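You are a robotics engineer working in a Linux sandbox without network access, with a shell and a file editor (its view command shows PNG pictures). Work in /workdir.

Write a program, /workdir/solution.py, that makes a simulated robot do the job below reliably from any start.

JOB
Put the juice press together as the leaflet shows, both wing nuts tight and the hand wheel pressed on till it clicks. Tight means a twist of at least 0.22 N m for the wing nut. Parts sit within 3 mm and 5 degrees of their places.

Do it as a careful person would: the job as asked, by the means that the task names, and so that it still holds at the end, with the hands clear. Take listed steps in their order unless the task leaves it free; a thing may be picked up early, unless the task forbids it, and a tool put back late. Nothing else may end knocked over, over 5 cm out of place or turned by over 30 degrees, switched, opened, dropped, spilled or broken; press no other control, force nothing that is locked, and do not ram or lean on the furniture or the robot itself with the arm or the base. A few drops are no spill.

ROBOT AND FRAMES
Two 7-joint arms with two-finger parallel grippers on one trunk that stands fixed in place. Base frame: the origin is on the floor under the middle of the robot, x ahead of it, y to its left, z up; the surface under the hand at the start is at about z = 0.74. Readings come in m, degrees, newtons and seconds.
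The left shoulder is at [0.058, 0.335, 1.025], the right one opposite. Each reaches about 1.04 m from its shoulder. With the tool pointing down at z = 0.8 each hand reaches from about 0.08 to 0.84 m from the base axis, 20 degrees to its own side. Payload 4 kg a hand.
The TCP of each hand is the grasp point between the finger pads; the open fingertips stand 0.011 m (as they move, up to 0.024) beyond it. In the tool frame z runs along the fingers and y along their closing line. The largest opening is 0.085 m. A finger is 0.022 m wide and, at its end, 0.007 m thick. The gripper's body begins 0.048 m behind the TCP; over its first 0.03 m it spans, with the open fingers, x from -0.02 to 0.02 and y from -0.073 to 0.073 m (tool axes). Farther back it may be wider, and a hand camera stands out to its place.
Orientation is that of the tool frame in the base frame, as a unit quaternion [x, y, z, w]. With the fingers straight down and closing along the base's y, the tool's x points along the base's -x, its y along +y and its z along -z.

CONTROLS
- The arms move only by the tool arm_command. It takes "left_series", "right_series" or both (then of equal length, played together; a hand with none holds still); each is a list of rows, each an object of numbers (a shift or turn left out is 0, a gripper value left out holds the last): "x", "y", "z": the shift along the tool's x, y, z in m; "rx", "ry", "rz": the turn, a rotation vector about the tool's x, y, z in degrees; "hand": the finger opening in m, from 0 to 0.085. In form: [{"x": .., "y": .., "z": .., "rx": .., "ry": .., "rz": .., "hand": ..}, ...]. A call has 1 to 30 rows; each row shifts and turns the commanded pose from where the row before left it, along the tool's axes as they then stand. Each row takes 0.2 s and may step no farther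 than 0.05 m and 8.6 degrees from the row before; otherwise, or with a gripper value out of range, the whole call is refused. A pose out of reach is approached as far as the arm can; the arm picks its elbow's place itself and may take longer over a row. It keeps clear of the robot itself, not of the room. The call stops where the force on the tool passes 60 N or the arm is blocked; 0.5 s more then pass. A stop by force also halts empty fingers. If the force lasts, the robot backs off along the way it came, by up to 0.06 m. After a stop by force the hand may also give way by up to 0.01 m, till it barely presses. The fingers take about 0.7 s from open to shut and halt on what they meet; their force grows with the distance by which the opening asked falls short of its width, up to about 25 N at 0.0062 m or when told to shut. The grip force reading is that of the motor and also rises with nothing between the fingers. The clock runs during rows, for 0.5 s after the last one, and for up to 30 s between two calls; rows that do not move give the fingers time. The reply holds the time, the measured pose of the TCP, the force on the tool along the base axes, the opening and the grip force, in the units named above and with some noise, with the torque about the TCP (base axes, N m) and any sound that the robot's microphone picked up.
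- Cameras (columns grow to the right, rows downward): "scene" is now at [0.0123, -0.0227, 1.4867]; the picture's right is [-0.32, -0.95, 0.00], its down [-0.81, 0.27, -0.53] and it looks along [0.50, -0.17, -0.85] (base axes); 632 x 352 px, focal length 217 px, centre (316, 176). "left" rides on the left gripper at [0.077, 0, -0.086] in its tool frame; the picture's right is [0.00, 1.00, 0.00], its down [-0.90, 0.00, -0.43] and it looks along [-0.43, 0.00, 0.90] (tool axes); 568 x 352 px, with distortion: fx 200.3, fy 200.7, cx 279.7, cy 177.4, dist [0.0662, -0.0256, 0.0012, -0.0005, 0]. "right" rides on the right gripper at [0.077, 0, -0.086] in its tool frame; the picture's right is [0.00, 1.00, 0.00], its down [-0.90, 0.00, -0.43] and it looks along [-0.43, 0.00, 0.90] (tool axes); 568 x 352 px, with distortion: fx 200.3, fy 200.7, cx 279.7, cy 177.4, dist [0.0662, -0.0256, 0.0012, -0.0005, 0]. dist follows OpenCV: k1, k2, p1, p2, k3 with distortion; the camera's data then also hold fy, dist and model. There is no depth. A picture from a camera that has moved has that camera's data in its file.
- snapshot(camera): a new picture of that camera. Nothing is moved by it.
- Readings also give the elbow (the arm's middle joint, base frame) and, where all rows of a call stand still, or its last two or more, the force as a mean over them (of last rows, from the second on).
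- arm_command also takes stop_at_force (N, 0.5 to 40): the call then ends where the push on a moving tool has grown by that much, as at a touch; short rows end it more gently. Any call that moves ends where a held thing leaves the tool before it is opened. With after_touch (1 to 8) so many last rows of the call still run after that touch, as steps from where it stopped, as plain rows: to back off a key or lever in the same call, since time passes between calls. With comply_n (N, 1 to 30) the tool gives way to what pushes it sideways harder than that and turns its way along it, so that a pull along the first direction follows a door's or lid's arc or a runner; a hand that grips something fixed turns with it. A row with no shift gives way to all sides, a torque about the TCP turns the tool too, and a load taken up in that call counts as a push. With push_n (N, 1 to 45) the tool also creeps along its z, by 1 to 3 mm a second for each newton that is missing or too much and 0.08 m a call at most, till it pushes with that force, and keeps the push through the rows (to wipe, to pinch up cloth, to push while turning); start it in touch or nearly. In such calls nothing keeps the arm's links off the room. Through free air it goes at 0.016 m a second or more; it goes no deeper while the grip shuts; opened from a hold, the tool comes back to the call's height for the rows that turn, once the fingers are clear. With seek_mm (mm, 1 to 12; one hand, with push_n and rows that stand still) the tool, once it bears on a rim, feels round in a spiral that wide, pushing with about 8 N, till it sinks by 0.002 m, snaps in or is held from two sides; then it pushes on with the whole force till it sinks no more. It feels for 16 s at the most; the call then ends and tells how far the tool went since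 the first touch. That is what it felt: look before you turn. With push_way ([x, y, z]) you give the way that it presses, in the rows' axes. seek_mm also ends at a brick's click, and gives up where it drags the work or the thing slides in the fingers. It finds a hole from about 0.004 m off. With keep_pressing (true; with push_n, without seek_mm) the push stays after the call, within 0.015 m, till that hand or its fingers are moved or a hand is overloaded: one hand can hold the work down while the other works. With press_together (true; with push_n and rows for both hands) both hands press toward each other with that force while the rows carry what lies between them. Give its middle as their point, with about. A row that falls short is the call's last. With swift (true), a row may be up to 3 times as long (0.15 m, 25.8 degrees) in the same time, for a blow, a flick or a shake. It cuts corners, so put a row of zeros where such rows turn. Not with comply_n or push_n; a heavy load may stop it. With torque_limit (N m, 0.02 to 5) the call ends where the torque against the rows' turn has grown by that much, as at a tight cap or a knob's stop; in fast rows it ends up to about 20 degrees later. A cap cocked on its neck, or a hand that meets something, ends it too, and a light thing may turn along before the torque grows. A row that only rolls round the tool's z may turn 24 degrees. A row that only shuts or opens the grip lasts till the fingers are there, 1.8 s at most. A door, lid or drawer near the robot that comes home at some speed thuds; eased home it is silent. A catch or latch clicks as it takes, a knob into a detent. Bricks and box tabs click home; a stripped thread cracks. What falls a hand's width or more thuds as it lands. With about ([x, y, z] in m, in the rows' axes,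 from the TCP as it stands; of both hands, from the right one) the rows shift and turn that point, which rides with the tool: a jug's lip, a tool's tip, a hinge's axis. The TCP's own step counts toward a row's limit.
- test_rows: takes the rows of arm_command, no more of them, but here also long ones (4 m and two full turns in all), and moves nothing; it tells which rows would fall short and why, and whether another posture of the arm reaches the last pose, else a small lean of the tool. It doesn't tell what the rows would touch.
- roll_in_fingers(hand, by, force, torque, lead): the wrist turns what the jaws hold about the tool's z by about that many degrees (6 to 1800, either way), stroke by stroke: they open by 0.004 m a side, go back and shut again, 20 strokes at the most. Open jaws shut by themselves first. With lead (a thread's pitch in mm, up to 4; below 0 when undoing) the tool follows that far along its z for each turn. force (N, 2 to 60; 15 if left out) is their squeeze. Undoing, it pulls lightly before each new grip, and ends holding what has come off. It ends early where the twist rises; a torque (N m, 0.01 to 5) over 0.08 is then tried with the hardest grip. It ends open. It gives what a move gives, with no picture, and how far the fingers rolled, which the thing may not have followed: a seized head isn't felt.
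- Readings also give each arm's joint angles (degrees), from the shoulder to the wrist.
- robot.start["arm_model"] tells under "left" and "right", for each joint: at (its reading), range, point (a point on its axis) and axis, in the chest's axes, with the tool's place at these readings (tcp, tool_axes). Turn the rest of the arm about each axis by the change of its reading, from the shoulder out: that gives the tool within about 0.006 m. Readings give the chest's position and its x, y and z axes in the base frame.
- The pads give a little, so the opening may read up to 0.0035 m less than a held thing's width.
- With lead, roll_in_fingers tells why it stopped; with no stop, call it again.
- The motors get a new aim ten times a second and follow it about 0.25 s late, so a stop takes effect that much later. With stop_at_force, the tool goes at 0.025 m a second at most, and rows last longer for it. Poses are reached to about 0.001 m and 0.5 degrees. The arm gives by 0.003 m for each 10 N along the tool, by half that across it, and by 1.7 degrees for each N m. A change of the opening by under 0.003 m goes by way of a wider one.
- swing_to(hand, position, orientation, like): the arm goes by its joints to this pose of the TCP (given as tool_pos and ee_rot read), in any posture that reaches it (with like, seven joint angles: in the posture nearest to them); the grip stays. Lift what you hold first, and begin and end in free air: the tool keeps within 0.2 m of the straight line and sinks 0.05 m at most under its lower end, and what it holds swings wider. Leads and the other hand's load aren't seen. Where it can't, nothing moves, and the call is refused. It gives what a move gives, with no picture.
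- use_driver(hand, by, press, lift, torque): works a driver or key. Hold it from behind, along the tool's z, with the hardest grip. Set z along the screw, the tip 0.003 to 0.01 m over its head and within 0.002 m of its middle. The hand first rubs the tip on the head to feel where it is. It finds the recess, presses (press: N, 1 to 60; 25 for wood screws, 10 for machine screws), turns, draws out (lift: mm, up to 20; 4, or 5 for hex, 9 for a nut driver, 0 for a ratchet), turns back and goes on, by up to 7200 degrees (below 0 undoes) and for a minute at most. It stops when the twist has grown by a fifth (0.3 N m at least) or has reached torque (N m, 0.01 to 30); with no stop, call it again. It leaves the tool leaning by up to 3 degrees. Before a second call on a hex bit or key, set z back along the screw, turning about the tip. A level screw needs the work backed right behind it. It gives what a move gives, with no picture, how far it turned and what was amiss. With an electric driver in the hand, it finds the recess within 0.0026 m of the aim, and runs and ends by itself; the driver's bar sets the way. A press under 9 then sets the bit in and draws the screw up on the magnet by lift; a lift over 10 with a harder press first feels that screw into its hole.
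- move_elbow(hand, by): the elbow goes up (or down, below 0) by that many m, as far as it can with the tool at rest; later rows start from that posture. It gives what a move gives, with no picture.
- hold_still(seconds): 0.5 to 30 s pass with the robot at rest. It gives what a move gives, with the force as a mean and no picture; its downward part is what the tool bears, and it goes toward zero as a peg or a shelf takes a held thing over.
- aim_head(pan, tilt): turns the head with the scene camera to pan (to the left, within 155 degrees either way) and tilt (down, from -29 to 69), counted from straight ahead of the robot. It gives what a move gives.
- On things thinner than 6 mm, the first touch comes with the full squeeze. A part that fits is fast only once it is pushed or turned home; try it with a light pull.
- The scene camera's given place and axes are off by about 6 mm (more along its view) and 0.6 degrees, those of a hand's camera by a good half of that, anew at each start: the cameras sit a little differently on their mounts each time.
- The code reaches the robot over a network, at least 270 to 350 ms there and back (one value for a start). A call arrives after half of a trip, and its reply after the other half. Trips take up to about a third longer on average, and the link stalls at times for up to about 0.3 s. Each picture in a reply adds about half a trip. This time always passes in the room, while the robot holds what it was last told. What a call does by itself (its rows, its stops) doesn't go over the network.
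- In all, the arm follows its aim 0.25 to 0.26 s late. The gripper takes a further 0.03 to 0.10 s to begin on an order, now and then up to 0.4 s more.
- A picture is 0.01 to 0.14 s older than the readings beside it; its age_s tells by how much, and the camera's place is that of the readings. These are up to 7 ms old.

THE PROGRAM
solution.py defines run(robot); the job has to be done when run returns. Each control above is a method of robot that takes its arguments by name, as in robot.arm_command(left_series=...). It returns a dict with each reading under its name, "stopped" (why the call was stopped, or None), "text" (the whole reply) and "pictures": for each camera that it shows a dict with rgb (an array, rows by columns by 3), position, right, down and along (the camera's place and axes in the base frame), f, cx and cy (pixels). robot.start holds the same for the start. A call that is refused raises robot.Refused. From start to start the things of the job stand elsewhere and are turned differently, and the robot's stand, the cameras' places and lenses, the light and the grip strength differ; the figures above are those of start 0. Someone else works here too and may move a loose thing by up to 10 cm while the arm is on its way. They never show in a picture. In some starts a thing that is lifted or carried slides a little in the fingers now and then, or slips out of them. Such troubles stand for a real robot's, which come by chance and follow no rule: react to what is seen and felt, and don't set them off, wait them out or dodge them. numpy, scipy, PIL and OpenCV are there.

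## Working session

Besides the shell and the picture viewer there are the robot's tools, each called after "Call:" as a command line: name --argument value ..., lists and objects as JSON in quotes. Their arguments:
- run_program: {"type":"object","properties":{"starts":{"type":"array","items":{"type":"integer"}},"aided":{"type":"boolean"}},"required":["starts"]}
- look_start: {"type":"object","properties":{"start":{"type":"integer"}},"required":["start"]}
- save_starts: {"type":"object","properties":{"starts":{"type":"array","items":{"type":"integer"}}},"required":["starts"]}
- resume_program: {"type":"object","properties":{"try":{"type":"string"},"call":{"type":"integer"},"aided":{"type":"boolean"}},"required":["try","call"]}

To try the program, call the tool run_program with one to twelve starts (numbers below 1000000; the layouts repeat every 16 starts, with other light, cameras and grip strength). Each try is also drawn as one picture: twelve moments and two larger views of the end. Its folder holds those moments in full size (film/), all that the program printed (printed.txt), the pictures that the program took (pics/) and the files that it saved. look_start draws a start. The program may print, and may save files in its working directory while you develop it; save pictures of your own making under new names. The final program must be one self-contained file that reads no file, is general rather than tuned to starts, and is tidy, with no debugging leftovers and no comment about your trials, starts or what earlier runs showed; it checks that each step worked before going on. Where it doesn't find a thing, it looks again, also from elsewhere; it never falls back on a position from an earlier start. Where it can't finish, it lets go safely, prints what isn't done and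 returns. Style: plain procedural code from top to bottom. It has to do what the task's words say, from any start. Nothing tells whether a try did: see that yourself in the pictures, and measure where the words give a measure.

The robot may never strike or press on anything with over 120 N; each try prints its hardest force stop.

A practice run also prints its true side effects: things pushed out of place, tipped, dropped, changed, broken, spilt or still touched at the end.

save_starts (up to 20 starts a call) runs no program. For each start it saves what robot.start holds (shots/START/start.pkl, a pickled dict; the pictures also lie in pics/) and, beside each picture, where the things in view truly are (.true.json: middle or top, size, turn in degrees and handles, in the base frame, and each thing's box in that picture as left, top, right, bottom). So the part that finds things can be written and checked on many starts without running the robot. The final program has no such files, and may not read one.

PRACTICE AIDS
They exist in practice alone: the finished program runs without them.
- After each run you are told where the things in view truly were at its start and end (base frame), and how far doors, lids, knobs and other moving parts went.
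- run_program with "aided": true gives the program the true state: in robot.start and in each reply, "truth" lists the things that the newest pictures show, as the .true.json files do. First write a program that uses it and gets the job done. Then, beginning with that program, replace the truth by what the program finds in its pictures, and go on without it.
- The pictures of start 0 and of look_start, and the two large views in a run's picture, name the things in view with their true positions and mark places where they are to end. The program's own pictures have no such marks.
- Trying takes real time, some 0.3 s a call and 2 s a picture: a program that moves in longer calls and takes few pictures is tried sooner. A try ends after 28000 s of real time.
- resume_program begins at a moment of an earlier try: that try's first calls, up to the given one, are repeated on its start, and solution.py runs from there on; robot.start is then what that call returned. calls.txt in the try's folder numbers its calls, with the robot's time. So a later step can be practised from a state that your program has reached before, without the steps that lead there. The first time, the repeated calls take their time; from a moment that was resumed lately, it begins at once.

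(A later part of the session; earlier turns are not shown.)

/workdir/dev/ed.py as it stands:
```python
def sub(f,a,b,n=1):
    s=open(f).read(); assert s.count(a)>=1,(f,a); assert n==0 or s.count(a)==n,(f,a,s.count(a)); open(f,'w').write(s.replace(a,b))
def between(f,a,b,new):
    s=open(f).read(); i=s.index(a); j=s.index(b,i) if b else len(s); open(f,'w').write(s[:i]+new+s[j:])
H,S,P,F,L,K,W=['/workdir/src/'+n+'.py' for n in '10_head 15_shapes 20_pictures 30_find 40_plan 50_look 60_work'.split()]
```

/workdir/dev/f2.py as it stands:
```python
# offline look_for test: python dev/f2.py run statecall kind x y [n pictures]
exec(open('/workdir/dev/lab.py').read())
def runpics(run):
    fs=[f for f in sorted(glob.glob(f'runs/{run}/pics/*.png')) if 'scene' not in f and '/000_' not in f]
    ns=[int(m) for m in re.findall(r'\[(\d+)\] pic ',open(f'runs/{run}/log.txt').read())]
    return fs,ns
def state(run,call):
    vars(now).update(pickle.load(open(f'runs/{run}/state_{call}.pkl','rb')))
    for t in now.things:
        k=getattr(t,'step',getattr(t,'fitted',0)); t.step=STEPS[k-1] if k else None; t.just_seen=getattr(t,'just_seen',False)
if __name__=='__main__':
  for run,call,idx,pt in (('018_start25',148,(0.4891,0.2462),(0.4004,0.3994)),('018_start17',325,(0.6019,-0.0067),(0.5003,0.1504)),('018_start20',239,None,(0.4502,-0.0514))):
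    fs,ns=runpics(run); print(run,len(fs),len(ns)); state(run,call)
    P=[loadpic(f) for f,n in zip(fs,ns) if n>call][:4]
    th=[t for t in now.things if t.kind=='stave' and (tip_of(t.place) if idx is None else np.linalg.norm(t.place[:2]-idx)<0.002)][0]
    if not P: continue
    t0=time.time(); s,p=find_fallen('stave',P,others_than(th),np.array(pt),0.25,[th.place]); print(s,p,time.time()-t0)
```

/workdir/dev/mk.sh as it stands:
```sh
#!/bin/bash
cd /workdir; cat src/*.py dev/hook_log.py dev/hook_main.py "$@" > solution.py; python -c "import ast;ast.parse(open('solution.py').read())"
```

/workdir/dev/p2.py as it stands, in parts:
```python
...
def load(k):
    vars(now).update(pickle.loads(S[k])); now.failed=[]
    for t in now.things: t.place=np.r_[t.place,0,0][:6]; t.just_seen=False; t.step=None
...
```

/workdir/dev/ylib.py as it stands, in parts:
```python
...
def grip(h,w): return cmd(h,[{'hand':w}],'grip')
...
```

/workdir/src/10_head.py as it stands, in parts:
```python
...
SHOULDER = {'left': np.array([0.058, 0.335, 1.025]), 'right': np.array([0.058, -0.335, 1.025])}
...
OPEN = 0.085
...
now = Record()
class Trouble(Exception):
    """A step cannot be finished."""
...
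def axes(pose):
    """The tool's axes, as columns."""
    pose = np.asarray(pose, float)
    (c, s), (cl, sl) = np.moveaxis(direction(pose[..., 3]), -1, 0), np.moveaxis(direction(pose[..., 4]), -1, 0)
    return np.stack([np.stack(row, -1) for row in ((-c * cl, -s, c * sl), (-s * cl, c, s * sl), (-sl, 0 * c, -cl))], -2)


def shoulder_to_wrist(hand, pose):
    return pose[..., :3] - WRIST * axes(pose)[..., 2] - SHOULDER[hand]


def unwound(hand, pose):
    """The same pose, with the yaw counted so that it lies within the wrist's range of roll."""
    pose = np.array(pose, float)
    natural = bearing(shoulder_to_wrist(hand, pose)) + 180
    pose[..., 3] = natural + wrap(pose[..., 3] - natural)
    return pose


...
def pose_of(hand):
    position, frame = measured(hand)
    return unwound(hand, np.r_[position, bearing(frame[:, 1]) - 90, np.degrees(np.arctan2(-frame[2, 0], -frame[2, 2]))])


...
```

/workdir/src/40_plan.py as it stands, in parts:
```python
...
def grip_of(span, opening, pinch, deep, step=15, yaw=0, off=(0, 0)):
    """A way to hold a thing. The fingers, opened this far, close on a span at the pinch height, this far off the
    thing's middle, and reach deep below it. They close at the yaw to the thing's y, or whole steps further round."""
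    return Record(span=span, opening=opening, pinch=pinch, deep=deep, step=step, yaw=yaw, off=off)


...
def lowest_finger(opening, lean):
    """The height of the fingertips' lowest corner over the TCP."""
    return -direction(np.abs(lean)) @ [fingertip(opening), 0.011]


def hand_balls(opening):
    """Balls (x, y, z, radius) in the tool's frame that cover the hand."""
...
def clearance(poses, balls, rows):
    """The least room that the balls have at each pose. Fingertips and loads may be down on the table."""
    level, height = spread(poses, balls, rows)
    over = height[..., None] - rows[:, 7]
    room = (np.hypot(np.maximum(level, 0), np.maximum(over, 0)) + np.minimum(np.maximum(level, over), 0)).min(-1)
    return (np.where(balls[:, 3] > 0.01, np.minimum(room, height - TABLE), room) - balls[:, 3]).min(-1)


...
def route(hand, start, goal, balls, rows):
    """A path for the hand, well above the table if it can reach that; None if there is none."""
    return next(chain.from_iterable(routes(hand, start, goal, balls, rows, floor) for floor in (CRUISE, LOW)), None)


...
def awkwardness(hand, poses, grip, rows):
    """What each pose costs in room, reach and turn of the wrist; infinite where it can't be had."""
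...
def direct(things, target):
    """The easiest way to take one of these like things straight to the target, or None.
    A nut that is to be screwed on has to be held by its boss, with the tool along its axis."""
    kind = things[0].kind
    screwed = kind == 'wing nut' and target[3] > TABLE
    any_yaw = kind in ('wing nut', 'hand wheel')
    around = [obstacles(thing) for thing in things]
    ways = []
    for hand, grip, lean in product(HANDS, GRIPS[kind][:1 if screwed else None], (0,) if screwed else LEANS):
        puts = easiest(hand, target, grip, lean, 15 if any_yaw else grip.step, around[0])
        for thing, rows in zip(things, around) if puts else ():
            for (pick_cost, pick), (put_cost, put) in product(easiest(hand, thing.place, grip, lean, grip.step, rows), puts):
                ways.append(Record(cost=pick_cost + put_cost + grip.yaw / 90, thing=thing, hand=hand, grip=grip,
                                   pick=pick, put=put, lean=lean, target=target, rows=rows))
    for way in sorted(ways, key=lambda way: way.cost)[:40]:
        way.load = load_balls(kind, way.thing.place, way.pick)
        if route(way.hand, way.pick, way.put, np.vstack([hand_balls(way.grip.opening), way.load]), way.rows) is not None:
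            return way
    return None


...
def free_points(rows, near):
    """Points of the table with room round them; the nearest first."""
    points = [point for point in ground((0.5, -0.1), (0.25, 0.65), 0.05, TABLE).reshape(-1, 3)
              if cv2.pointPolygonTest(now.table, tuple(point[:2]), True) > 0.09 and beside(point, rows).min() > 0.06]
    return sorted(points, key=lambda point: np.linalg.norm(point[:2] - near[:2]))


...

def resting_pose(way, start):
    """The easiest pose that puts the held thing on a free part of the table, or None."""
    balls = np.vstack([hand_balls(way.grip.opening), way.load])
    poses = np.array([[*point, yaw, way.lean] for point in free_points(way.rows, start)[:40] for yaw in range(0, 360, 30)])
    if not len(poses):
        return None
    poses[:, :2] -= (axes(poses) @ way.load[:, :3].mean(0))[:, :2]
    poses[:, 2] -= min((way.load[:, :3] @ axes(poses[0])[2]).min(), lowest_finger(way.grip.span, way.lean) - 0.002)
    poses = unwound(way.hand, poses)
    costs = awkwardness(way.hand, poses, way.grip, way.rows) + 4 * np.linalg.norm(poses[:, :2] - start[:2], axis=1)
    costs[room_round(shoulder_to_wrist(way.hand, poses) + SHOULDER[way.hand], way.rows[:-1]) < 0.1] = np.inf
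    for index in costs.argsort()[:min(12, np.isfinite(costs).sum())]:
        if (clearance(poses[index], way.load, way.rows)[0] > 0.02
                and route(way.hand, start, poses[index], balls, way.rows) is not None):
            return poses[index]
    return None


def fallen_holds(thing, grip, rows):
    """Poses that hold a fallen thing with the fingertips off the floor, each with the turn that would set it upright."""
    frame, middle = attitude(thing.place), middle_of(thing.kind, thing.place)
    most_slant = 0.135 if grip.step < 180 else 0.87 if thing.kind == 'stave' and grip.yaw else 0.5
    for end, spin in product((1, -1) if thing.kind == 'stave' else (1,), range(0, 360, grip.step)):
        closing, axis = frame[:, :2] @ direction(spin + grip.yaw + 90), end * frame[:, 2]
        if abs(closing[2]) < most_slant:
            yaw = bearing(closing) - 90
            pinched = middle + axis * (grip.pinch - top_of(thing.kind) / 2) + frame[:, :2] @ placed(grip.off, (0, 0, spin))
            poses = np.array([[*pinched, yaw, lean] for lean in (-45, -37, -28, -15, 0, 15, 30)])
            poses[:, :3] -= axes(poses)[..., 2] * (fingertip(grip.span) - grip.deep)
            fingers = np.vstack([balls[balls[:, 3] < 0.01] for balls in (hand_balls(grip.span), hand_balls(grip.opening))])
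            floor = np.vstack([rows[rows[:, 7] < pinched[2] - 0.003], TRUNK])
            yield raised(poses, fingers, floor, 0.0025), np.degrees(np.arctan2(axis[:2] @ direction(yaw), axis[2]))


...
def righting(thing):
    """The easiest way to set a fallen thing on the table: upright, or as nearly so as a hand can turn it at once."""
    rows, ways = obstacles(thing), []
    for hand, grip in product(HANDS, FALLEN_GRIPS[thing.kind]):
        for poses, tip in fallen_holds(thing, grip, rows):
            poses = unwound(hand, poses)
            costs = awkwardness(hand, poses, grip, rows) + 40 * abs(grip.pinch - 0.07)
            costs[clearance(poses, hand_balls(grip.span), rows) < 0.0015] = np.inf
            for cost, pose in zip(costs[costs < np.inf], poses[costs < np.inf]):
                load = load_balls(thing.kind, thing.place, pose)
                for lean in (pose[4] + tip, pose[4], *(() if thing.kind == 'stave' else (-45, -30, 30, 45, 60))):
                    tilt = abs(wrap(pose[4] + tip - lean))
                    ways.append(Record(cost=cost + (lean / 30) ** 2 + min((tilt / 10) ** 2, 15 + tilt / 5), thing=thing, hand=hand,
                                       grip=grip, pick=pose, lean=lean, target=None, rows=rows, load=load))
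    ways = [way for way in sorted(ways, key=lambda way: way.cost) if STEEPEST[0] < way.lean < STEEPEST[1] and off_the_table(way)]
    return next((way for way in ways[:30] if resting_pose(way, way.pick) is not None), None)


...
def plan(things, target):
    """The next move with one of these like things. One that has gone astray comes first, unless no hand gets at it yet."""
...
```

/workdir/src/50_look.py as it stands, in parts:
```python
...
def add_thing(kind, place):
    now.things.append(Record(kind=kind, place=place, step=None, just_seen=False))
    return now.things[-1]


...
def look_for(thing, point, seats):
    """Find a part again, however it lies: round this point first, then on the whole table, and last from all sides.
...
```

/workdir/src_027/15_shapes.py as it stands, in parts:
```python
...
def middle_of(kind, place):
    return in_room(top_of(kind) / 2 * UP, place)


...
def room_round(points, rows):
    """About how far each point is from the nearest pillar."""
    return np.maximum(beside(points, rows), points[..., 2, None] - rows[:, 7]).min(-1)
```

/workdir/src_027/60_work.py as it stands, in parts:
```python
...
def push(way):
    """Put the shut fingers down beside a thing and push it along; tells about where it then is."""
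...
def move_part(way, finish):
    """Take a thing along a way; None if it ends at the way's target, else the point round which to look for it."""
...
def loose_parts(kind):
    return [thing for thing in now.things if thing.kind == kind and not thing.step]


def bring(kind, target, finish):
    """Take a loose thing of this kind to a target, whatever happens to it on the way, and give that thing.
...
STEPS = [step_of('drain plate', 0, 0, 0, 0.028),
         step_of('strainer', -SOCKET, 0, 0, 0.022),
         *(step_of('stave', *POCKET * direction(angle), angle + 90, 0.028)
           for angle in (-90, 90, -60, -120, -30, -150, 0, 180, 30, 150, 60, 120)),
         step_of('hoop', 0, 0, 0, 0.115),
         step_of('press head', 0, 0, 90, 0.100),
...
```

```bash
cd /workdir && export OMP_NUM_THREADS=1 && python - <<'EOF'
exec(open('/workdir/dev/ed.py').read())
between(L,'def resting_pose','def fallen_holds','''def resting_pose(way, start):
    """The easiest pose that puts the held thing on a free part of the table, or None.
    A thing that will not be upright yet needs room for the leaning hand that takes it again."""
    hand, balls = way.hand, np.vstack([hand_balls(way.grip.opening), way.load])
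    poses = np.array([[*point, yaw, way.lean] for point in free_points(way.rows, start)[:60] for yaw in range(0, 360, 30)])
    if not len(poses):
        return None
    leaning = unwound(hand, poses * [1, 1, 1, 1, 0] + [0, 0, 0.02, 0, -37])
    poses[:, :2] -= (axes(poses) @ way.load[:, :3].mean(0))[:, :2]
    poses[:, 2] -= min((way.load[:, :3] @ axes(poses[0])[2]).min(), lowest_finger(way.grip.span, way.lean) - 0.002)
    poses = unwound(hand, poses)
    costs = awkwardness(hand, poses, way.grip, way.rows) + 4 * np.linalg.norm(poses[:, :2] - start[:2], axis=1)
    if way.tilt > 5:
        costs += np.minimum(awkwardness(hand, leaning, grip_of(0, OPEN, 0, 0), way.rows), 20)
    costs[room_round(shoulder_to_wrist(hand, poses) + SHOULDER[hand], way.rows[:-1]) < 0.1] = np.inf
    for index in costs.argsort()[:min(12, np.isfinite(costs).sum())]:
        if (clearance(poses[index], way.load, way.rows)[0] > 0.02
                and route(hand, start, poses[index], balls, way.rows) is not None):
            return poses[index]
    return None


''')
sub(L,"pick=pick, put=put, lean=lean, target=target, rows=rows))","pick=pick, put=put, lean=lean, tilt=0, target=target, rows=rows))")
sub(L,"grip=grip, pick=pose, lean=lean, target=None, rows=rows, load=load))","grip=grip, pick=pose, lean=lean, tilt=tilt, target=None, rows=rows, load=load))")
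EOF
time timeout 570 python dev/p2.py 0:400 > data/p2_base.txt; grep 'FAIL\|fail' data/p2_base.txt | paste - - ; awk '{print $6}' data/p2_base.txt | sort | uniq -c | sort -rn | head -12 | tr '\n' ' '
```

```text
92 k12 n5 r108 z11 dddddd FAIL 8s	400 fail 1 at once 239
    142 lr       3 ur       3 ulr       2 uuur       2 dr       2 dlr       2 ar       1 uuulr       1 uur       1 uulr       1 dddddd       1 alr 
real	1m27.385s
user	2m42.856s
sys	0m9.350s
```

```bash
cd /workdir && export OMP_NUM_THREADS=1 && python - <<'EOF'
exec(open('/workdir/dev/ed.py').read())
between(W,'def bring(','def clear_base','''def bring(kind, target, finish):
    """Take a loose thing of this kind to a target, whatever happens to it on the way, and give that thing.
    One that has gone out of sight is looked for again when no other is left, or when it may be what blocks the target."""
    now.failed = []
    for attempt in range(16):
        missing = sum(step.kind == kind for step in STEPS) > sum(thing.kind == kind for thing in now.things)
        if missing and (attempt % 3 == 2 or not loose_parts(kind)):
            home = now.rack if kind == 'stave' and not loose_parts(kind) else now.base
            if not look_for(add_thing(kind, target), middle_of(home.kind, home.place), []) and not loose_parts(kind):
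                raise Trouble(f'the {kind} is not to be seen')
        way = plan(loose_parts(kind), target)
        thing = way.thing
        thing.step = None
        point = move_part(way, finish if way.target is target else seat) if way.grip.span else push(way)
        if point is not None:
            look_for(thing, point, [] if way.target is None else [way.target])
            continue
        thing.place = way.target.copy()
        if thing.kind == 'wing nut':
            thing.place[2] = pose_of(way.hand)[3]
        if way.target is target:
            return thing
    raise Trouble(f'the {kind} could not be brought to its place')


''')
EOF
time W=rack timeout 570 python dev/p2.py 0:300 > data/p2_rack.txt; grep 'FAIL\|fail' data/p2_rack.txt | paste - - ; awk '{print $6}' data/p2_rack.txt | sort | uniq -c | sort -rn | head -22 | tr '\n' ' '
```

```text
17 k1 n8 r289 z16 ddd FAIL 6s	71 k7 n11 r127 z11  FAIL 1s
100 k4 n9 r272 z12 dapd FAIL 10s	300 fail 3 at once 222
     64 lr       3 dr       3 dlr       3 ddr       1 ddlr       1 ddddr       1 ddd       1 dapd       1 FAIL       1 222 
real	1m3.112s
user	1m57.746s
sys	0m6.629s
```

```bash
cd /workdir && dev/mk.sh && python -m pyflakes solution.py 2>/dev/null | head
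```

```text
(no output)
```

Call:
run_program --starts '[100,101,102,103,104,105,106,107,108,109,110,111]'

```text
start 100: the program ran to its end; ended at 1057 s after 453 calls; force stops 0; side effects: none; picture: runs/030_start100/film.png
truly, at the start (base frame, m): drain plate middle [0.407, 0.215, 0.755], turned 27.0 degrees; juice strainer middle [0.444, -0.144, 0.757], turned 153.0 degrees; oak stave middle [0.525, 0.182, 0.802], turned -82.0 degrees; oak stave middle [0.531, 0.143, 0.802], turned -82.0 degrees; oak stave middle [0.537, 0.103, 0.802], turned -82.0 degrees; oak stave middle [0.543, 0.064, 0.802], turned -82.0 degrees; oak stave middle [0.548, 0.024, 0.802], turned -82.0 degrees; oak stave middle [0.554, -0.015, 0.802], turned -82.0 degrees; oak stave middle [0.594, 0.193, 0.802], turned -82.0 degrees; oak stave middle [0.6, 0.153, 0.802], turned -82.0 degrees; oak stave middle [0.606, 0.113, 0.802], turned -82.0 degrees; oak stave middle [0.612, 0.074, 0.802], turned -82.0 degrees; oak stave middle [0.618, 0.034, 0.802], turned -82.0 degrees; oak stave middle [0.624, -0.005, 0.802], turned -82.0 degrees; basket hoop middle [0.578, -0.643, 0.749], turned 116.0 degrees; press head middle [0.647, -0.342, 0.798], turned -63.0 degrees
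truly, at the end (base frame, m): drain plate middle [0.57, -0.209, 0.783], turned -22.0 degrees; juice strainer middle [0.464, -0.211, 0.779], turned 127.0 degrees; oak stave middle [0.508, -0.21, 0.818], turned -90.0 degrees; oak stave middle [0.516, -0.241, 0.818], turned -60.0 degrees; oak stave middle [0.601, -0.264, 0.818], turned -150.0 degrees; oak stave middle [0.539, -0.264, 0.818], turned 150.0 degrees; oak stave middle [0.624, -0.241, 0.818], turned -120.0 degrees; oak stave middle [0.57, -0.272, 0.818], turned 0.0 degrees; oak stave middle [0.539, -0.157, 0.818], turned 30.0 degrees; oak stave middle [0.601, -0.156, 0.818], turned -30.0 degrees; oak stave middle [0.517, -0.179, 0.818], turned -120.0 degrees; oak stave middle [0.624, -0.179, 0.818], turned 120.0 degrees; oak stave middle [0.632, -0.21, 0.818], turned -90.0 degrees; oak stave middle [0.57, -0.148, 0.818], turned 0.0 degrees; basket hoop middle [0.57, -0.211, 0.864], turned -170.0 degrees; press head middle [0.571, -0.211, 0.898], turned 90.0 degrees
The press is put together.

start 101: the program ran to its end; ended at 1120 s after 489 calls; force stops 0; side effects: none; picture: runs/030_start101/film.png
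truly, at the start (base frame, m): drain plate middle [0.514, 0.016, 0.755], turned -146.0 degrees; juice strainer middle [0.408, -0.151, 0.757], turned 47.0 degrees; oak stave middle [0.654, 0.087, 0.802], turned -96.0 degrees; oak stave middle [0.65, 0.047, 0.802], turned -96.0 degrees; oak stave middle [0.645, 0.007, 0.802], turned -96.0 degrees; oak stave middle [0.641, -0.032, 0.802], turned -96.0 degrees; oak stave middle [0.636, -0.072, 0.802], turned -96.0 degrees; oak stave middle [0.632, -0.112, 0.802], turned -96.0 degrees; oak stave middle [0.724, 0.079, 0.802], turned -96.0 degrees; oak stave middle [0.719, 0.039, 0.802], turned -96.0 degrees; oak stave middle [0.715, 0.0, 0.802], turned -96.0 degrees; oak stave middle [0.71, -0.04, 0.802], turned -96.0 degrees; oak stave middle [0.706, -0.08, 0.802], turned -96.0 degrees; oak stave middle [0.701, -0.12, 0.802], turned -96.0 degrees; basket hoop middle [0.418, -0.484, 0.749], turned 102.0 degrees; press head middle [0.619, -0.561, 0.798], turned -70.0 degrees
truly, at the end (base frame, m): drain plate middle [0.569, -0.259, 0.783], turned -158.0 degrees; juice strainer middle [0.463, -0.259, 0.779], turned 17.0 degrees; oak stave middle [0.508, -0.26, 0.818], turned -90.0 degrees; oak stave middle [0.516, -0.291, 0.818], turned 120.0 degrees; oak stave middle [0.601, -0.314, 0.818], turned -150.0 degrees; oak stave middle [0.539, -0.314, 0.818], turned 150.0 degrees; oak stave middle [0.57, -0.322, 0.818], turned 0.0 degrees; oak stave middle [0.539, -0.206, 0.818], turned -150.0 degrees; oak stave middle [0.516, -0.229, 0.818], turned -120.0 degrees; oak stave middle [0.57, -0.198, 0.818], turned 0.0 degrees; basket hoop middle [0.569, -0.259, 0.864], turned 144.0 degrees; press head middle [0.571, -0.259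, 0.898], turned 90.0 degrees; wing nut middle [0.57, -0.372, 0.939], turned -6.0 degrees; wing nut middle [0.57, -0.148, 0.939], turned -175.0 degrees; hand wheel middle [0.571, -0.259, 0.96], turned -135.0 degrees
The press is put together.

start 102: the program ran to its end; ended at 1046 s after 463 calls; force stops 0; side effects: none; picture: runs/030_start102/film.png
truly, at the start (base frame, m): drain plate middle [0.62, 0.213, 0.755], turned -165.0 degrees; juice strainer middle [0.453, 0.129, 0.757], turned -174.0 degrees; oak stave middle [0.564, 0.037, 0.802], turned -83.0 degrees; oak stave middle [0.568, -0.003, 0.802], turned -83.0 degrees; oak stave middle [0.573, -0.042, 0.802], turned -83.0 degrees; oak stave middle [0.578, -0.082, 0.802], turned -83.0 degrees; oak stave middle [0.583, -0.122, 0.802], turned -83.0 degrees; oak stave middle [0.587, -0.162, 0.802], turned -83.0 degrees; oak stave middle [0.633, 0.045, 0.802], turned -83.0 degrees; oak stave middle [0.638, 0.006, 0.802], turned -83.0 degrees; oak stave middle [0.643, -0.034, 0.802], turned -83.0 degrees; oak stave middle [0.647, -0.074, 0.802], turned -83.0 degrees; oak stave middle [0.652, -0.114, 0.802], turned -83.0 degrees; oak stave middle [0.657, -0.153, 0.802], turned -83.0 degrees; basket hoop middle [0.389, -0.413, 0.749], turned -162.0 degrees; press head middle [0.49, -0.642, 0.798], turned 8.0 degrees
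truly, at the end (base frame, m): drain plate middle [0.52, -0.259, 0.783], turned 138.0 degrees; juice strainer middle [0.413, -0.26, 0.779], turned 143.0 degrees; oak stave middle [0.551, -0.314, 0.818], turned -150.0 degrees; oak stave middle [0.489, -0.314, 0.818], turned 150.0 degrees; oak stave middle [0.573, -0.291, 0.818], turned -120.0 degrees; oak stave middle [0.582, -0.26, 0.818], turned -90.0 degrees; oak stave middle [0.489, -0.206, 0.818], turned -150.0 degrees; oak stave middle [0.52, -0.322, 0.818], turned 0.0 degrees; oak stave middle [0.55, -0.206, 0.818], turned 150.0 degrees; oak stave middle [0.466, -0.229, 0.818], turned -119.0 degrees; oak stave middle [0.466, -0.291, 0.818], turned -60.0 degrees; oak stave middle [0.458, -0.26, 0.818], turned -90.0 degrees; oak stave middle [0.52, -0.198, 0.818], turned 0.0 degrees; basket hoop middle [0.52, -0.261, 0.864], turned -134.0 degrees; press head middle [0.521, -0.259, 0.898], turned 90.0 degrees; wing nut middle [0.52, -0.148, 0.939], turned 16.0 degrees
The press is put together.

start 103: the program ran to its end; ended at 980 s after 435 calls; force stops 0; side effects: none; picture: runs/030_start103/film.png
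truly, at the start (base frame, m): drain plate middle [0.329, 0.086, 0.755], turned 97.0 degrees; juice strainer middle [0.346, -0.101, 0.757], turned 177.0 degrees; oak stave middle [0.446, 0.168, 0.802], turned -90.0 degrees; oak stave middle [0.446, 0.128, 0.802], turned -90.0 degrees; oak stave middle [0.446, 0.088, 0.802], turned -90.0 degrees; oak stave middle [0.446, 0.048, 0.802], turned -90.0 degrees; oak stave middle [0.446, 0.008, 0.802], turned -90.0 degrees; oak stave middle [0.445, -0.032, 0.802], turned -90.0 degrees; oak stave middle [0.516, 0.168, 0.802], turned -90.0 degrees; oak stave middle [0.516, 0.128, 0.802], turned -90.0 degrees; oak stave middle [0.516, 0.088, 0.802], turned -90.0 degrees; oak stave middle [0.516, 0.048, 0.802], turned -90.0 degrees; oak stave middle [0.516, 0.008, 0.802], turned -90.0 degrees; oak stave middle [0.515, -0.032, 0.802], turned -90.0 degrees; basket hoop middle [0.375, -0.382, 0.749], turned -43.0 degrees; press head middle [0.565, -0.613, 0.798], turned 1.0 degrees
truly, at the end (base frame, m): drain plate middle [0.469, -0.21, 0.783], turned 53.0 degrees; juice strainer middle [0.363, -0.209, 0.779], turned 134.0 degrees; oak stave middle [0.501, -0.263, 0.818], turned -150.0 degrees; oak stave middle [0.439, -0.263, 0.818], turned 150.0 degrees; oak stave middle [0.524, -0.241, 0.818], turned -120.0 degrees; oak stave middle [0.439, -0.156, 0.818], turned -150.0 degrees; oak stave middle [0.47, -0.148, 0.818], turned -180.0 degrees; oak stave middle [0.417, -0.241, 0.818], turned -60.0 degrees; oak stave middle [0.524, -0.178, 0.818], turned 120.0 degrees; oak stave middle [0.416, -0.178, 0.818], turned -120.0 degrees; oak stave middle [0.408, -0.21, 0.818], turned -90.0 degrees; oak stave middle [0.47, -0.272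, 0.818], turned 0.0 degrees; basket hoop middle [0.471, -0.209, 0.864], turned -30.0 degrees; press head middle [0.47, -0.209, 0.898], turned 90.0 degrees; wing nut middle [0.47, -0.098, 0.939], turned -59.0 degrees; wing nut middle [0.47, -0.322, 0.939], turned 161.0 degrees
The press is put together.

start 104: the program ran to its end; ended at 1698 s after 666 calls; force stops 0; side effects: none; picture: runs/030_start104/film.png
truly, at the start (base frame, m): drain plate middle [0.328, -0.13, 0.755], turned 36.0 degrees; juice strainer middle [0.369, 0.114, 0.757], turned 19.0 degrees; oak stave middle [0.444, 0.19, 0.802], turned -89.0 degrees; oak stave middle [0.445, 0.15, 0.802], turned -89.0 degrees; oak stave middle [0.445, 0.11, 0.802], turned -89.0 degrees; oak stave middle [0.446, 0.07, 0.802], turned -89.0 degrees; oak stave middle [0.447, 0.03, 0.802], turned -89.0 degrees; oak stave middle [0.448, -0.01, 0.802], turned -89.0 degrees; oak stave middle [0.514, 0.191, 0.802], turned -89.0 degrees; oak stave middle [0.515, 0.151, 0.802], turned -89.0 degrees; oak stave middle [0.515, 0.111, 0.802], turned -89.0 degrees; oak stave middle [0.516, 0.071, 0.802], turned -89.0 degrees; oak stave middle [0.517, 0.031, 0.802], turned -89.0 degrees; oak stave middle [0.518, -0.009, 0.802], turned -89.0 degrees; basket hoop middle [0.321, -0.505, 0.749], turned 81.0 degrees; press head middle [0.582, -0.501, 0.798], turned 84.0 degrees
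truly, at the end (base frame, m): drain plate middle [0.471, -0.207, 0.783], turned 21.0 degrees; juice strainer middle [0.364, -0.21, 0.779], turned -40.0 degrees; oak stave middle [0.501, -0.264, 0.818], turned -150.0 degrees; oak stave middle [0.438, -0.265, 0.818], turned 150.0 degrees; oak stave middle [0.523, -0.24, 0.818], turned -120.0 degrees; oak stave middle [0.414, -0.242, 0.818], turned -60.0 degrees; oak stave middle [0.407, -0.21, 0.818], turned -90.0 degrees; oak stave middle [0.5, -0.158, 0.818], turned 150.0 degrees; oak stave middle [0.47, -0.15, 0.818], turned -180.0 degrees; oak stave middle [0.439, -0.157, 0.818], turned -150.0 degrees; oak stave middle [0.521, -0.181, 0.818], turned 120.0 degrees; oak stave middle [0.416, -0.178, 0.818], turned -120.0 degrees; oak stave middle [0.47, -0.273, 0.818], turned 0.0 degrees; basket hoop middle [0.466, -0.214, 0.864], turned -174.0 degrees; press head middle [0.471, -0.209, 0.898], turned -90.0 degrees; wing nut middle [0.47, -0.098, 0.939], turned -157.0 degrees
The press is put together.

start 105: the program ran to its end; ended at 1001 s after 445 calls; force stops 0; side effects: none; picture: runs/030_start105/film.png
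truly, at the start (base frame, m): drain plate middle [0.352, 0.107, 0.755], turned 139.0 degrees; juice strainer middle [0.491, 0.323, 0.757], turned 164.0 degrees; oak stave middle [0.489, 0.245, 0.802], turned -87.0 degrees; oak stave middle [0.491, 0.205, 0.802], turned -87.0 degrees; oak stave middle [0.494, 0.165, 0.802], turned -87.0 degrees; oak stave middle [0.496, 0.125, 0.802], turned -87.0 degrees; oak stave middle [0.498, 0.085, 0.802], turned -87.0 degrees; oak stave middle [0.5, 0.045, 0.802], turned -87.0 degrees; oak stave middle [0.559, 0.249, 0.802], turned -87.0 degrees; oak stave middle [0.561, 0.209, 0.802], turned -87.0 degrees; oak stave middle [0.563, 0.169, 0.802], turned -87.0 degrees; oak stave middle [0.566, 0.129, 0.802], turned -87.0 degrees; oak stave middle [0.568, 0.089, 0.802], turned -87.0 degrees; oak stave middle [0.57, 0.049, 0.802], turned -87.0 degrees; basket hoop middle [0.367, -0.394, 0.749], turned -94.0 degrees; press head middle [0.561, -0.526, 0.798], turned -80.0 degrees
truly, at the end (base frame, m): drain plate middle [0.518, -0.159, 0.783], turned 94.0 degrees; juice strainer middle [0.414, -0.16, 0.779], turned 132.0 degrees; oak stave middle [0.52, -0.097, 0.818], turned -180.0 degrees; oak stave middle [0.467, -0.129, 0.818], turned -120.0 degrees; oak stave middle [0.55, -0.214, 0.818], turned -150.0 degrees; oak stave middle [0.489, -0.213, 0.818], turned 150.0 degrees; oak stave middle [0.573, -0.191, 0.818], turned -120.0 degrees; oak stave middle [0.52, -0.222, 0.818], turned 0.0 degrees; oak stave middle [0.49, -0.106, 0.818], turned 30.0 degrees; oak stave middle [0.458, -0.16, 0.818], turned -90.0 degrees; oak stave middle [0.466, -0.191, 0.818], turned -60.0 degrees; oak stave middle [0.582, -0.16, 0.818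], turned -90.0 degrees; basket hoop middle [0.521, -0.158, 0.864], turned -34.0 degrees; press head middle [0.52, -0.159, 0.898], turned 90.0 degrees; wing nut middle [0.52, -0.048, 0.939], turned 27.0 degrees; wing nut middle [0.52, -0.272, 0.939], turned -9.0 degrees
The press is put together.

start 106: the program ran to its end; ended at 1056 s after 480 calls; force stops 0; side effects: none; picture: runs/030_start106/film.png
truly, at the start (base frame, m): drain plate middle [0.41, 0.078, 0.755], turned 168.0 degrees; juice strainer middle [0.547, 0.245, 0.757], turned -12.0 degrees; oak stave middle [0.573, 0.124, 0.802], turned -77.0 degrees; oak stave middle [0.582, 0.085, 0.802], turned -77.0 degrees; oak stave middle [0.591, 0.046, 0.802], turned -77.0 degrees; oak stave middle [0.6, 0.007, 0.802], turned -77.0 degrees; oak stave middle [0.609, -0.032, 0.802], turned -77.0 degrees; oak stave middle [0.618, -0.071, 0.802], turned -77.0 degrees; oak stave middle [0.641, 0.139, 0.802], turned -77.0 degrees; oak stave middle [0.65, 0.101, 0.802], turned -77.0 degrees; oak stave middle [0.659, 0.062, 0.802], turned -77.0 degrees; oak stave middle [0.668, 0.023, 0.802], turned -77.0 degrees; oak stave middle [0.677, -0.016, 0.802], turned -77.0 degrees; oak stave middle [0.686, -0.055, 0.802], turned -77.0 degrees; basket hoop middle [0.438, -0.352, 0.749], turned -4.0 degrees; press head middle [0.662, -0.302, 0.798], turned 66.0 degrees
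truly, at the end (base frame, m): drain plate middle [0.57, -0.21, 0.783], turned 137.0 degrees; juice strainer middle [0.464, -0.211, 0.779], turned -13.0 degrees; oak stave middle [0.632, -0.21, 0.818], turned -90.0 degrees; oak stave middle [0.515, -0.242, 0.818], turned -60.0 degrees; oak stave middle [0.602, -0.264, 0.818], turned -150.0 degrees; oak stave middle [0.538, -0.265, 0.818], turned 150.0 degrees; oak stave middle [0.624, -0.241, 0.818], turned -120.0 degrees; oak stave middle [0.57, -0.273, 0.818], turned 0.0 degrees; oak stave middle [0.539, -0.157, 0.818], turned 30.0 degrees; oak stave middle [0.6, -0.158, 0.818], turned 150.0 degrees; oak stave middle [0.517, -0.179, 0.818], turned -120.0 degrees; oak stave middle [0.508, -0.21, 0.818], turned -90.0 degrees; oak stave middle [0.57, -0.149, 0.818], turned 0.0 degrees; basket hoop middle [0.568, -0.213, 0.864], turned 41.0 degrees; press head middle [0.569, -0.21, 0.898], turned 90.0 degrees; wing nut middle [0.57, -0.322, 0.939], turned -9.0 degrees
The press is put together.

start 107: the program ran to its end; ended at 981 s after 430 calls; force stops 0; side effects: none; picture: runs/030_start107/film.png
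truly, at the start (base frame, m): drain plate middle [0.398, -0.132, 0.755], turned -29.0 degrees; juice strainer middle [0.297, 0.002, 0.757], turned -63.0 degrees; oak stave middle [0.474, 0.198, 0.802], turned -92.0 degrees; oak stave middle [0.473, 0.158, 0.802], turned -92.0 degrees; oak stave middle [0.471, 0.118, 0.802], turned -92.0 degrees; oak stave middle [0.47, 0.078, 0.802], turned -92.0 degrees; oak stave middle [0.469, 0.038, 0.802], turned -92.0 degrees; oak stave middle [0.468, -0.002, 0.802], turned -92.0 degrees; oak stave middle [0.544, 0.197, 0.802], turned -92.0 degrees; oak stave middle [0.542, 0.157, 0.802], turned -92.0 degrees; oak stave middle [0.541, 0.117, 0.802], turned -92.0 degrees; oak stave middle [0.54, 0.077, 0.802], turned -92.0 degrees; oak stave middle [0.539, 0.037, 0.802], turned -92.0 degrees; oak stave middle [0.538, -0.003, 0.802], turned -92.0 degrees; basket hoop middle [0.326, -0.43, 0.749], turned 104.0 degrees; press head middle [0.593, -0.425, 0.798], turned 97.0 degrees
truly, at the end (base frame, m): drain plate middle [0.471, -0.211, 0.783], turned -44.0 degrees; juice strainer middle [0.362, -0.209, 0.779], turned -124.0 degrees; oak stave middle [0.438, -0.156, 0.818], turned -150.0 degrees; oak stave middle [0.501, -0.263, 0.818], turned -150.0 degrees; oak stave middle [0.439, -0.263, 0.818], turned 150.0 degrees; oak stave middle [0.523, -0.241, 0.818], turned -120.0 degrees; oak stave middle [0.532, -0.21, 0.818], turned -90.0 degrees; oak stave middle [0.501, -0.156, 0.818], turned 150.0 degrees; oak stave middle [0.47, -0.147, 0.818], turned -180.0 degrees; oak stave middle [0.416, -0.179, 0.818], turned -120.0 degrees; oak stave middle [0.416, -0.24, 0.818], turned -60.0 degrees; oak stave middle [0.524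, -0.179, 0.818], turned 120.0 degrees; oak stave middle [0.408, -0.21, 0.818], turned -90.0 degrees; oak stave middle [0.47, -0.272, 0.818], turned 0.0 degrees; basket hoop middle [0.469, -0.208, 0.864], turned -157.0 degrees; press head middle [0.47, -0.209, 0.898], turned -90.0 degrees
The press is put together.

start 108: the program ran to its end; ended at 985 s after 440 calls; force stops 0; side effects: none; picture: runs/030_start108/film.png
truly, at the start (base frame, m): drain plate middle [0.287, 0.222, 0.755], turned -117.0 degrees; juice strainer middle [0.292, -0.121, 0.757], turned 13.0 degrees; oak stave middle [0.44, 0.184, 0.802], turned -102.0 degrees; oak stave middle [0.431, 0.145, 0.802], turned -102.0 degrees; oak stave middle [0.423, 0.106, 0.802], turned -102.0 degrees; oak stave middle [0.414, 0.067, 0.802], turned -102.0 degrees; oak stave middle [0.406, 0.028, 0.802], turned -102.0 degrees; oak stave middle [0.397, -0.011, 0.802], turned -102.0 degrees; oak stave middle [0.508, 0.17, 0.802], turned -102.0 degrees; oak stave middle [0.5, 0.13, 0.802], turned -102.0 degrees; oak stave middle [0.491, 0.091, 0.802], turned -102.0 degrees; oak stave middle [0.483, 0.052, 0.802], turned -102.0 degrees; oak stave middle [0.474, 0.013, 0.802], turned -102.0 degrees; oak stave middle [0.466, -0.026, 0.802], turned -102.0 degrees; basket hoop middle [0.305, -0.366, 0.749], turned -126.0 degrees; press head middle [0.508, -0.525, 0.798], turned -95.0 degrees
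truly, at the end (base frame, m): drain plate middle [0.469, -0.208, 0.783], turned 178.0 degrees; juice strainer middle [0.363, -0.209, 0.779], turned -26.0 degrees; oak stave middle [0.501, -0.263, 0.818], turned -150.0 degrees; oak stave middle [0.439, -0.263, 0.818], turned 150.0 degrees; oak stave middle [0.524, -0.24, 0.818], turned -120.0 degrees; oak stave middle [0.417, -0.241, 0.818], turned -60.0 degrees; oak stave middle [0.524, -0.179, 0.818], turned 120.0 degrees; oak stave middle [0.408, -0.209, 0.818], turned -90.0 degrees; oak stave middle [0.439, -0.156, 0.818], turned -150.0 degrees; oak stave middle [0.532, -0.21, 0.818], turned -90.0 degrees; oak stave middle [0.501, -0.156, 0.818], turned 150.0 degrees; oak stave middle [0.417, -0.179, 0.818], turned -120.0 degrees; oak stave middle [0.47, -0.272, 0.818], turned 0.0 degrees; oak stave middle [0.47, -0.148, 0.818], turned 0.0 degrees; basket hoop middle [0.471, -0.209, 0.864], turned -141.0 degrees; press head middle [0.471, -0.209, 0.898], turned 90.0 degrees
The press is put together.

start 109: the program ran to its end; ended at 1113 s after 492 calls; force stops 0; side effects: none; picture: runs/030_start109/film.png
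truly, at the start (base frame, m): drain plate middle [0.436, 0.092, 0.755], turned -106.0 degrees; juice strainer middle [0.371, -0.078, 0.757], turned -150.0 degrees; oak stave middle [0.555, 0.145, 0.802], turned -90.0 degrees; oak stave middle [0.555, 0.105, 0.802], turned -90.0 degrees; oak stave middle [0.555, 0.065, 0.802], turned -90.0 degrees; oak stave middle [0.555, 0.025, 0.802], turned -90.0 degrees; oak stave middle [0.555, -0.015, 0.802], turned -90.0 degrees; oak stave middle [0.555, -0.055, 0.802], turned -90.0 degrees; oak stave middle [0.625, 0.145, 0.802], turned -90.0 degrees; oak stave middle [0.625, 0.105, 0.802], turned -90.0 degrees; oak stave middle [0.625, 0.065, 0.802], turned -90.0 degrees; oak stave middle [0.625, 0.025, 0.802], turned -90.0 degrees; oak stave middle [0.625, -0.015, 0.802], turned -90.0 degrees; oak stave middle [0.625, -0.055, 0.802], turned -90.0 degrees; basket hoop middle [0.524, -0.491, 0.749], turned 148.0 degrees; press head middle [0.712, -0.675, 0.798], turned 97.0 degrees
truly, at the end (base frame, m): drain plate middle [0.571, -0.26, 0.783], turned -144.0 degrees; juice strainer middle [0.464, -0.259, 0.779], turned 165.0 degrees; oak stave middle [0.624, -0.229, 0.818], turned 120.0 degrees; oak stave middle [0.539, -0.314, 0.818], turned 150.0 degrees; oak stave middle [0.601, -0.314, 0.818], turned -150.0 degrees; oak stave middle [0.517, -0.291, 0.818], turned -60.0 degrees; oak stave middle [0.57, -0.322, 0.818], turned 0.0 degrees; oak stave middle [0.539, -0.206, 0.818], turned -150.0 degrees; oak stave middle [0.601, -0.207, 0.818], turned -30.0 degrees; oak stave middle [0.516, -0.229, 0.818], turned -120.0 degrees; oak stave middle [0.508, -0.26, 0.818], turned -90.0 degrees; oak stave middle [0.631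, -0.26, 0.818], turned -90.0 degrees; oak stave middle [0.57, -0.198, 0.818], turned 0.0 degrees; basket hoop middle [0.57, -0.26, 0.864], turned -152.0 degrees; press head middle [0.571, -0.259, 0.898], turned -90.0 degrees; wing nut middle [0.57, -0.148, 0.939], turned -114.0 degrees
The press is put together.

start 110: the program ran to its end; ended at 1203 s after 506 calls; force stops 0; side effects: none; picture: runs/030_start110/film.png
truly, at the start (base frame, m): drain plate middle [0.359, 0.036, 0.755], turned -79.0 degrees; juice strainer middle [0.318, -0.172, 0.757], turned -175.0 degrees; oak stave middle [0.462, 0.239, 0.802], turned -87.0 degrees; oak stave middle [0.464, 0.199, 0.802], turned -87.0 degrees; oak stave middle [0.467, 0.159, 0.802], turned -87.0 degrees; oak stave middle [0.469, 0.119, 0.802], turned -87.0 degrees; oak stave middle [0.471, 0.079, 0.802], turned -87.0 degrees; oak stave middle [0.473, 0.039, 0.802], turned -87.0 degrees; oak stave middle [0.532, 0.243, 0.802], turned -87.0 degrees; oak stave middle [0.534, 0.203, 0.802], turned -87.0 degrees; oak stave middle [0.537, 0.163, 0.802], turned -87.0 degrees; oak stave middle [0.539, 0.123, 0.802], turned -87.0 degrees; oak stave middle [0.541, 0.083, 0.802], turned -87.0 degrees; oak stave middle [0.543, 0.043, 0.802], turned -87.0 degrees; basket hoop middle [0.371, -0.429, 0.749], turned 123.0 degrees; press head middle [0.597, -0.364, 0.798], turned -83.0 degrees
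truly, at the end (base frame, m): drain plate middle [0.469, -0.209, 0.783], turned -119.0 degrees; juice strainer middle [0.363, -0.211, 0.779], turned -114.0 degrees; oak stave middle [0.44, -0.156, 0.818], turned 30.0 degrees; oak stave middle [0.524, -0.179, 0.818], turned 120.0 degrees; oak stave middle [0.5, -0.264, 0.818], turned -150.0 degrees; oak stave middle [0.439, -0.263, 0.818], turned 150.0 degrees; oak stave middle [0.524, -0.241, 0.818], turned 60.0 degrees; oak stave middle [0.417, -0.241, 0.818], turned -60.0 degrees; oak stave middle [0.47, -0.148, 0.818], turned -180.0 degrees; oak stave middle [0.417, -0.179, 0.818], turned -120.0 degrees; oak stave middle [0.408, -0.21, 0.818], turned -90.0 degrees; oak stave middle [0.532, -0.21, 0.818], turned -90.0 degrees; oak stave middle [0.47, -0.272, 0.818], turned 0.0 degrees; basket hoop middle [0.471, -0.208, 0.864], turned -172.0 degrees; press head middle [0.471, -0.209, 0.898], turned 90.0 degrees; wing nut middle [0.47, -0.098, 0.939], turned 25.0 degrees
The press is put together.

start 111: the program ran to its end; ended at 1170 s after 498 calls; force stops 0; side effects: none; picture: runs/030_start111/film.png
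truly, at the start (base frame, m): drain plate middle [0.34, 0.136, 0.755], turned -122.0 degrees; juice strainer middle [0.354, -0.197, 0.757], turned -64.0 degrees; oak stave middle [0.477, 0.182, 0.802], turned -58.0 degrees; oak stave middle [0.498, 0.148, 0.802], turned -58.0 degrees; oak stave middle [0.52, 0.114, 0.802], turned -58.0 degrees; oak stave middle [0.541, 0.08, 0.802], turned -58.0 degrees; oak stave middle [0.562, 0.046, 0.802], turned -58.0 degrees; oak stave middle [0.583, 0.012, 0.802], turned -58.0 degrees; oak stave middle [0.537, 0.219, 0.802], turned -58.0 degrees; oak stave middle [0.558, 0.185, 0.802], turned -58.0 degrees; oak stave middle [0.579, 0.151, 0.802], turned -58.0 degrees; oak stave middle [0.6, 0.117, 0.802], turned -58.0 degrees; oak stave middle [0.621, 0.083, 0.802], turned -58.0 degrees; oak stave middle [0.643, 0.049, 0.802], turned -58.0 degrees; basket hoop middle [0.352, -0.36, 0.749], turned 161.0 degrees; press head middle [0.656, -0.526, 0.798], turned 142.0 degrees
truly, at the end (base frame, m): drain plate middle [0.469, -0.159, 0.783], turned -152.0 degrees; juice strainer middle [0.362, -0.159, 0.779], turned -123.0 degrees; oak stave middle [0.523, -0.19, 0.818], turned -120.0 degrees; oak stave middle [0.501, -0.213, 0.818], turned -150.0 degrees; oak stave middle [0.532, -0.159, 0.818], turned -90.0 degrees; oak stave middle [0.408, -0.16, 0.818], turned -90.0 degrees; oak stave middle [0.416, -0.191, 0.818], turned -60.0 degrees; oak stave middle [0.439, -0.214, 0.818], turned -30.0 degrees; oak stave middle [0.47, -0.222, 0.818], turned -180.0 degrees; oak stave middle [0.47, -0.098, 0.818], turned -180.0 degrees; oak stave middle [0.439, -0.106, 0.818], turned 30.0 degrees; oak stave middle [0.501, -0.106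, 0.818], turned -30.0 degrees; oak stave middle [0.416, -0.129, 0.818], turned 60.0 degrees; oak stave middle [0.524, -0.129, 0.818], turned -60.0 degrees; basket hoop middle [0.469, -0.159, 0.864], turned 149.0 degrees; press head middle [0.47, -0.159, 0.898], turned -90.0 degrees
The press is put together.
```

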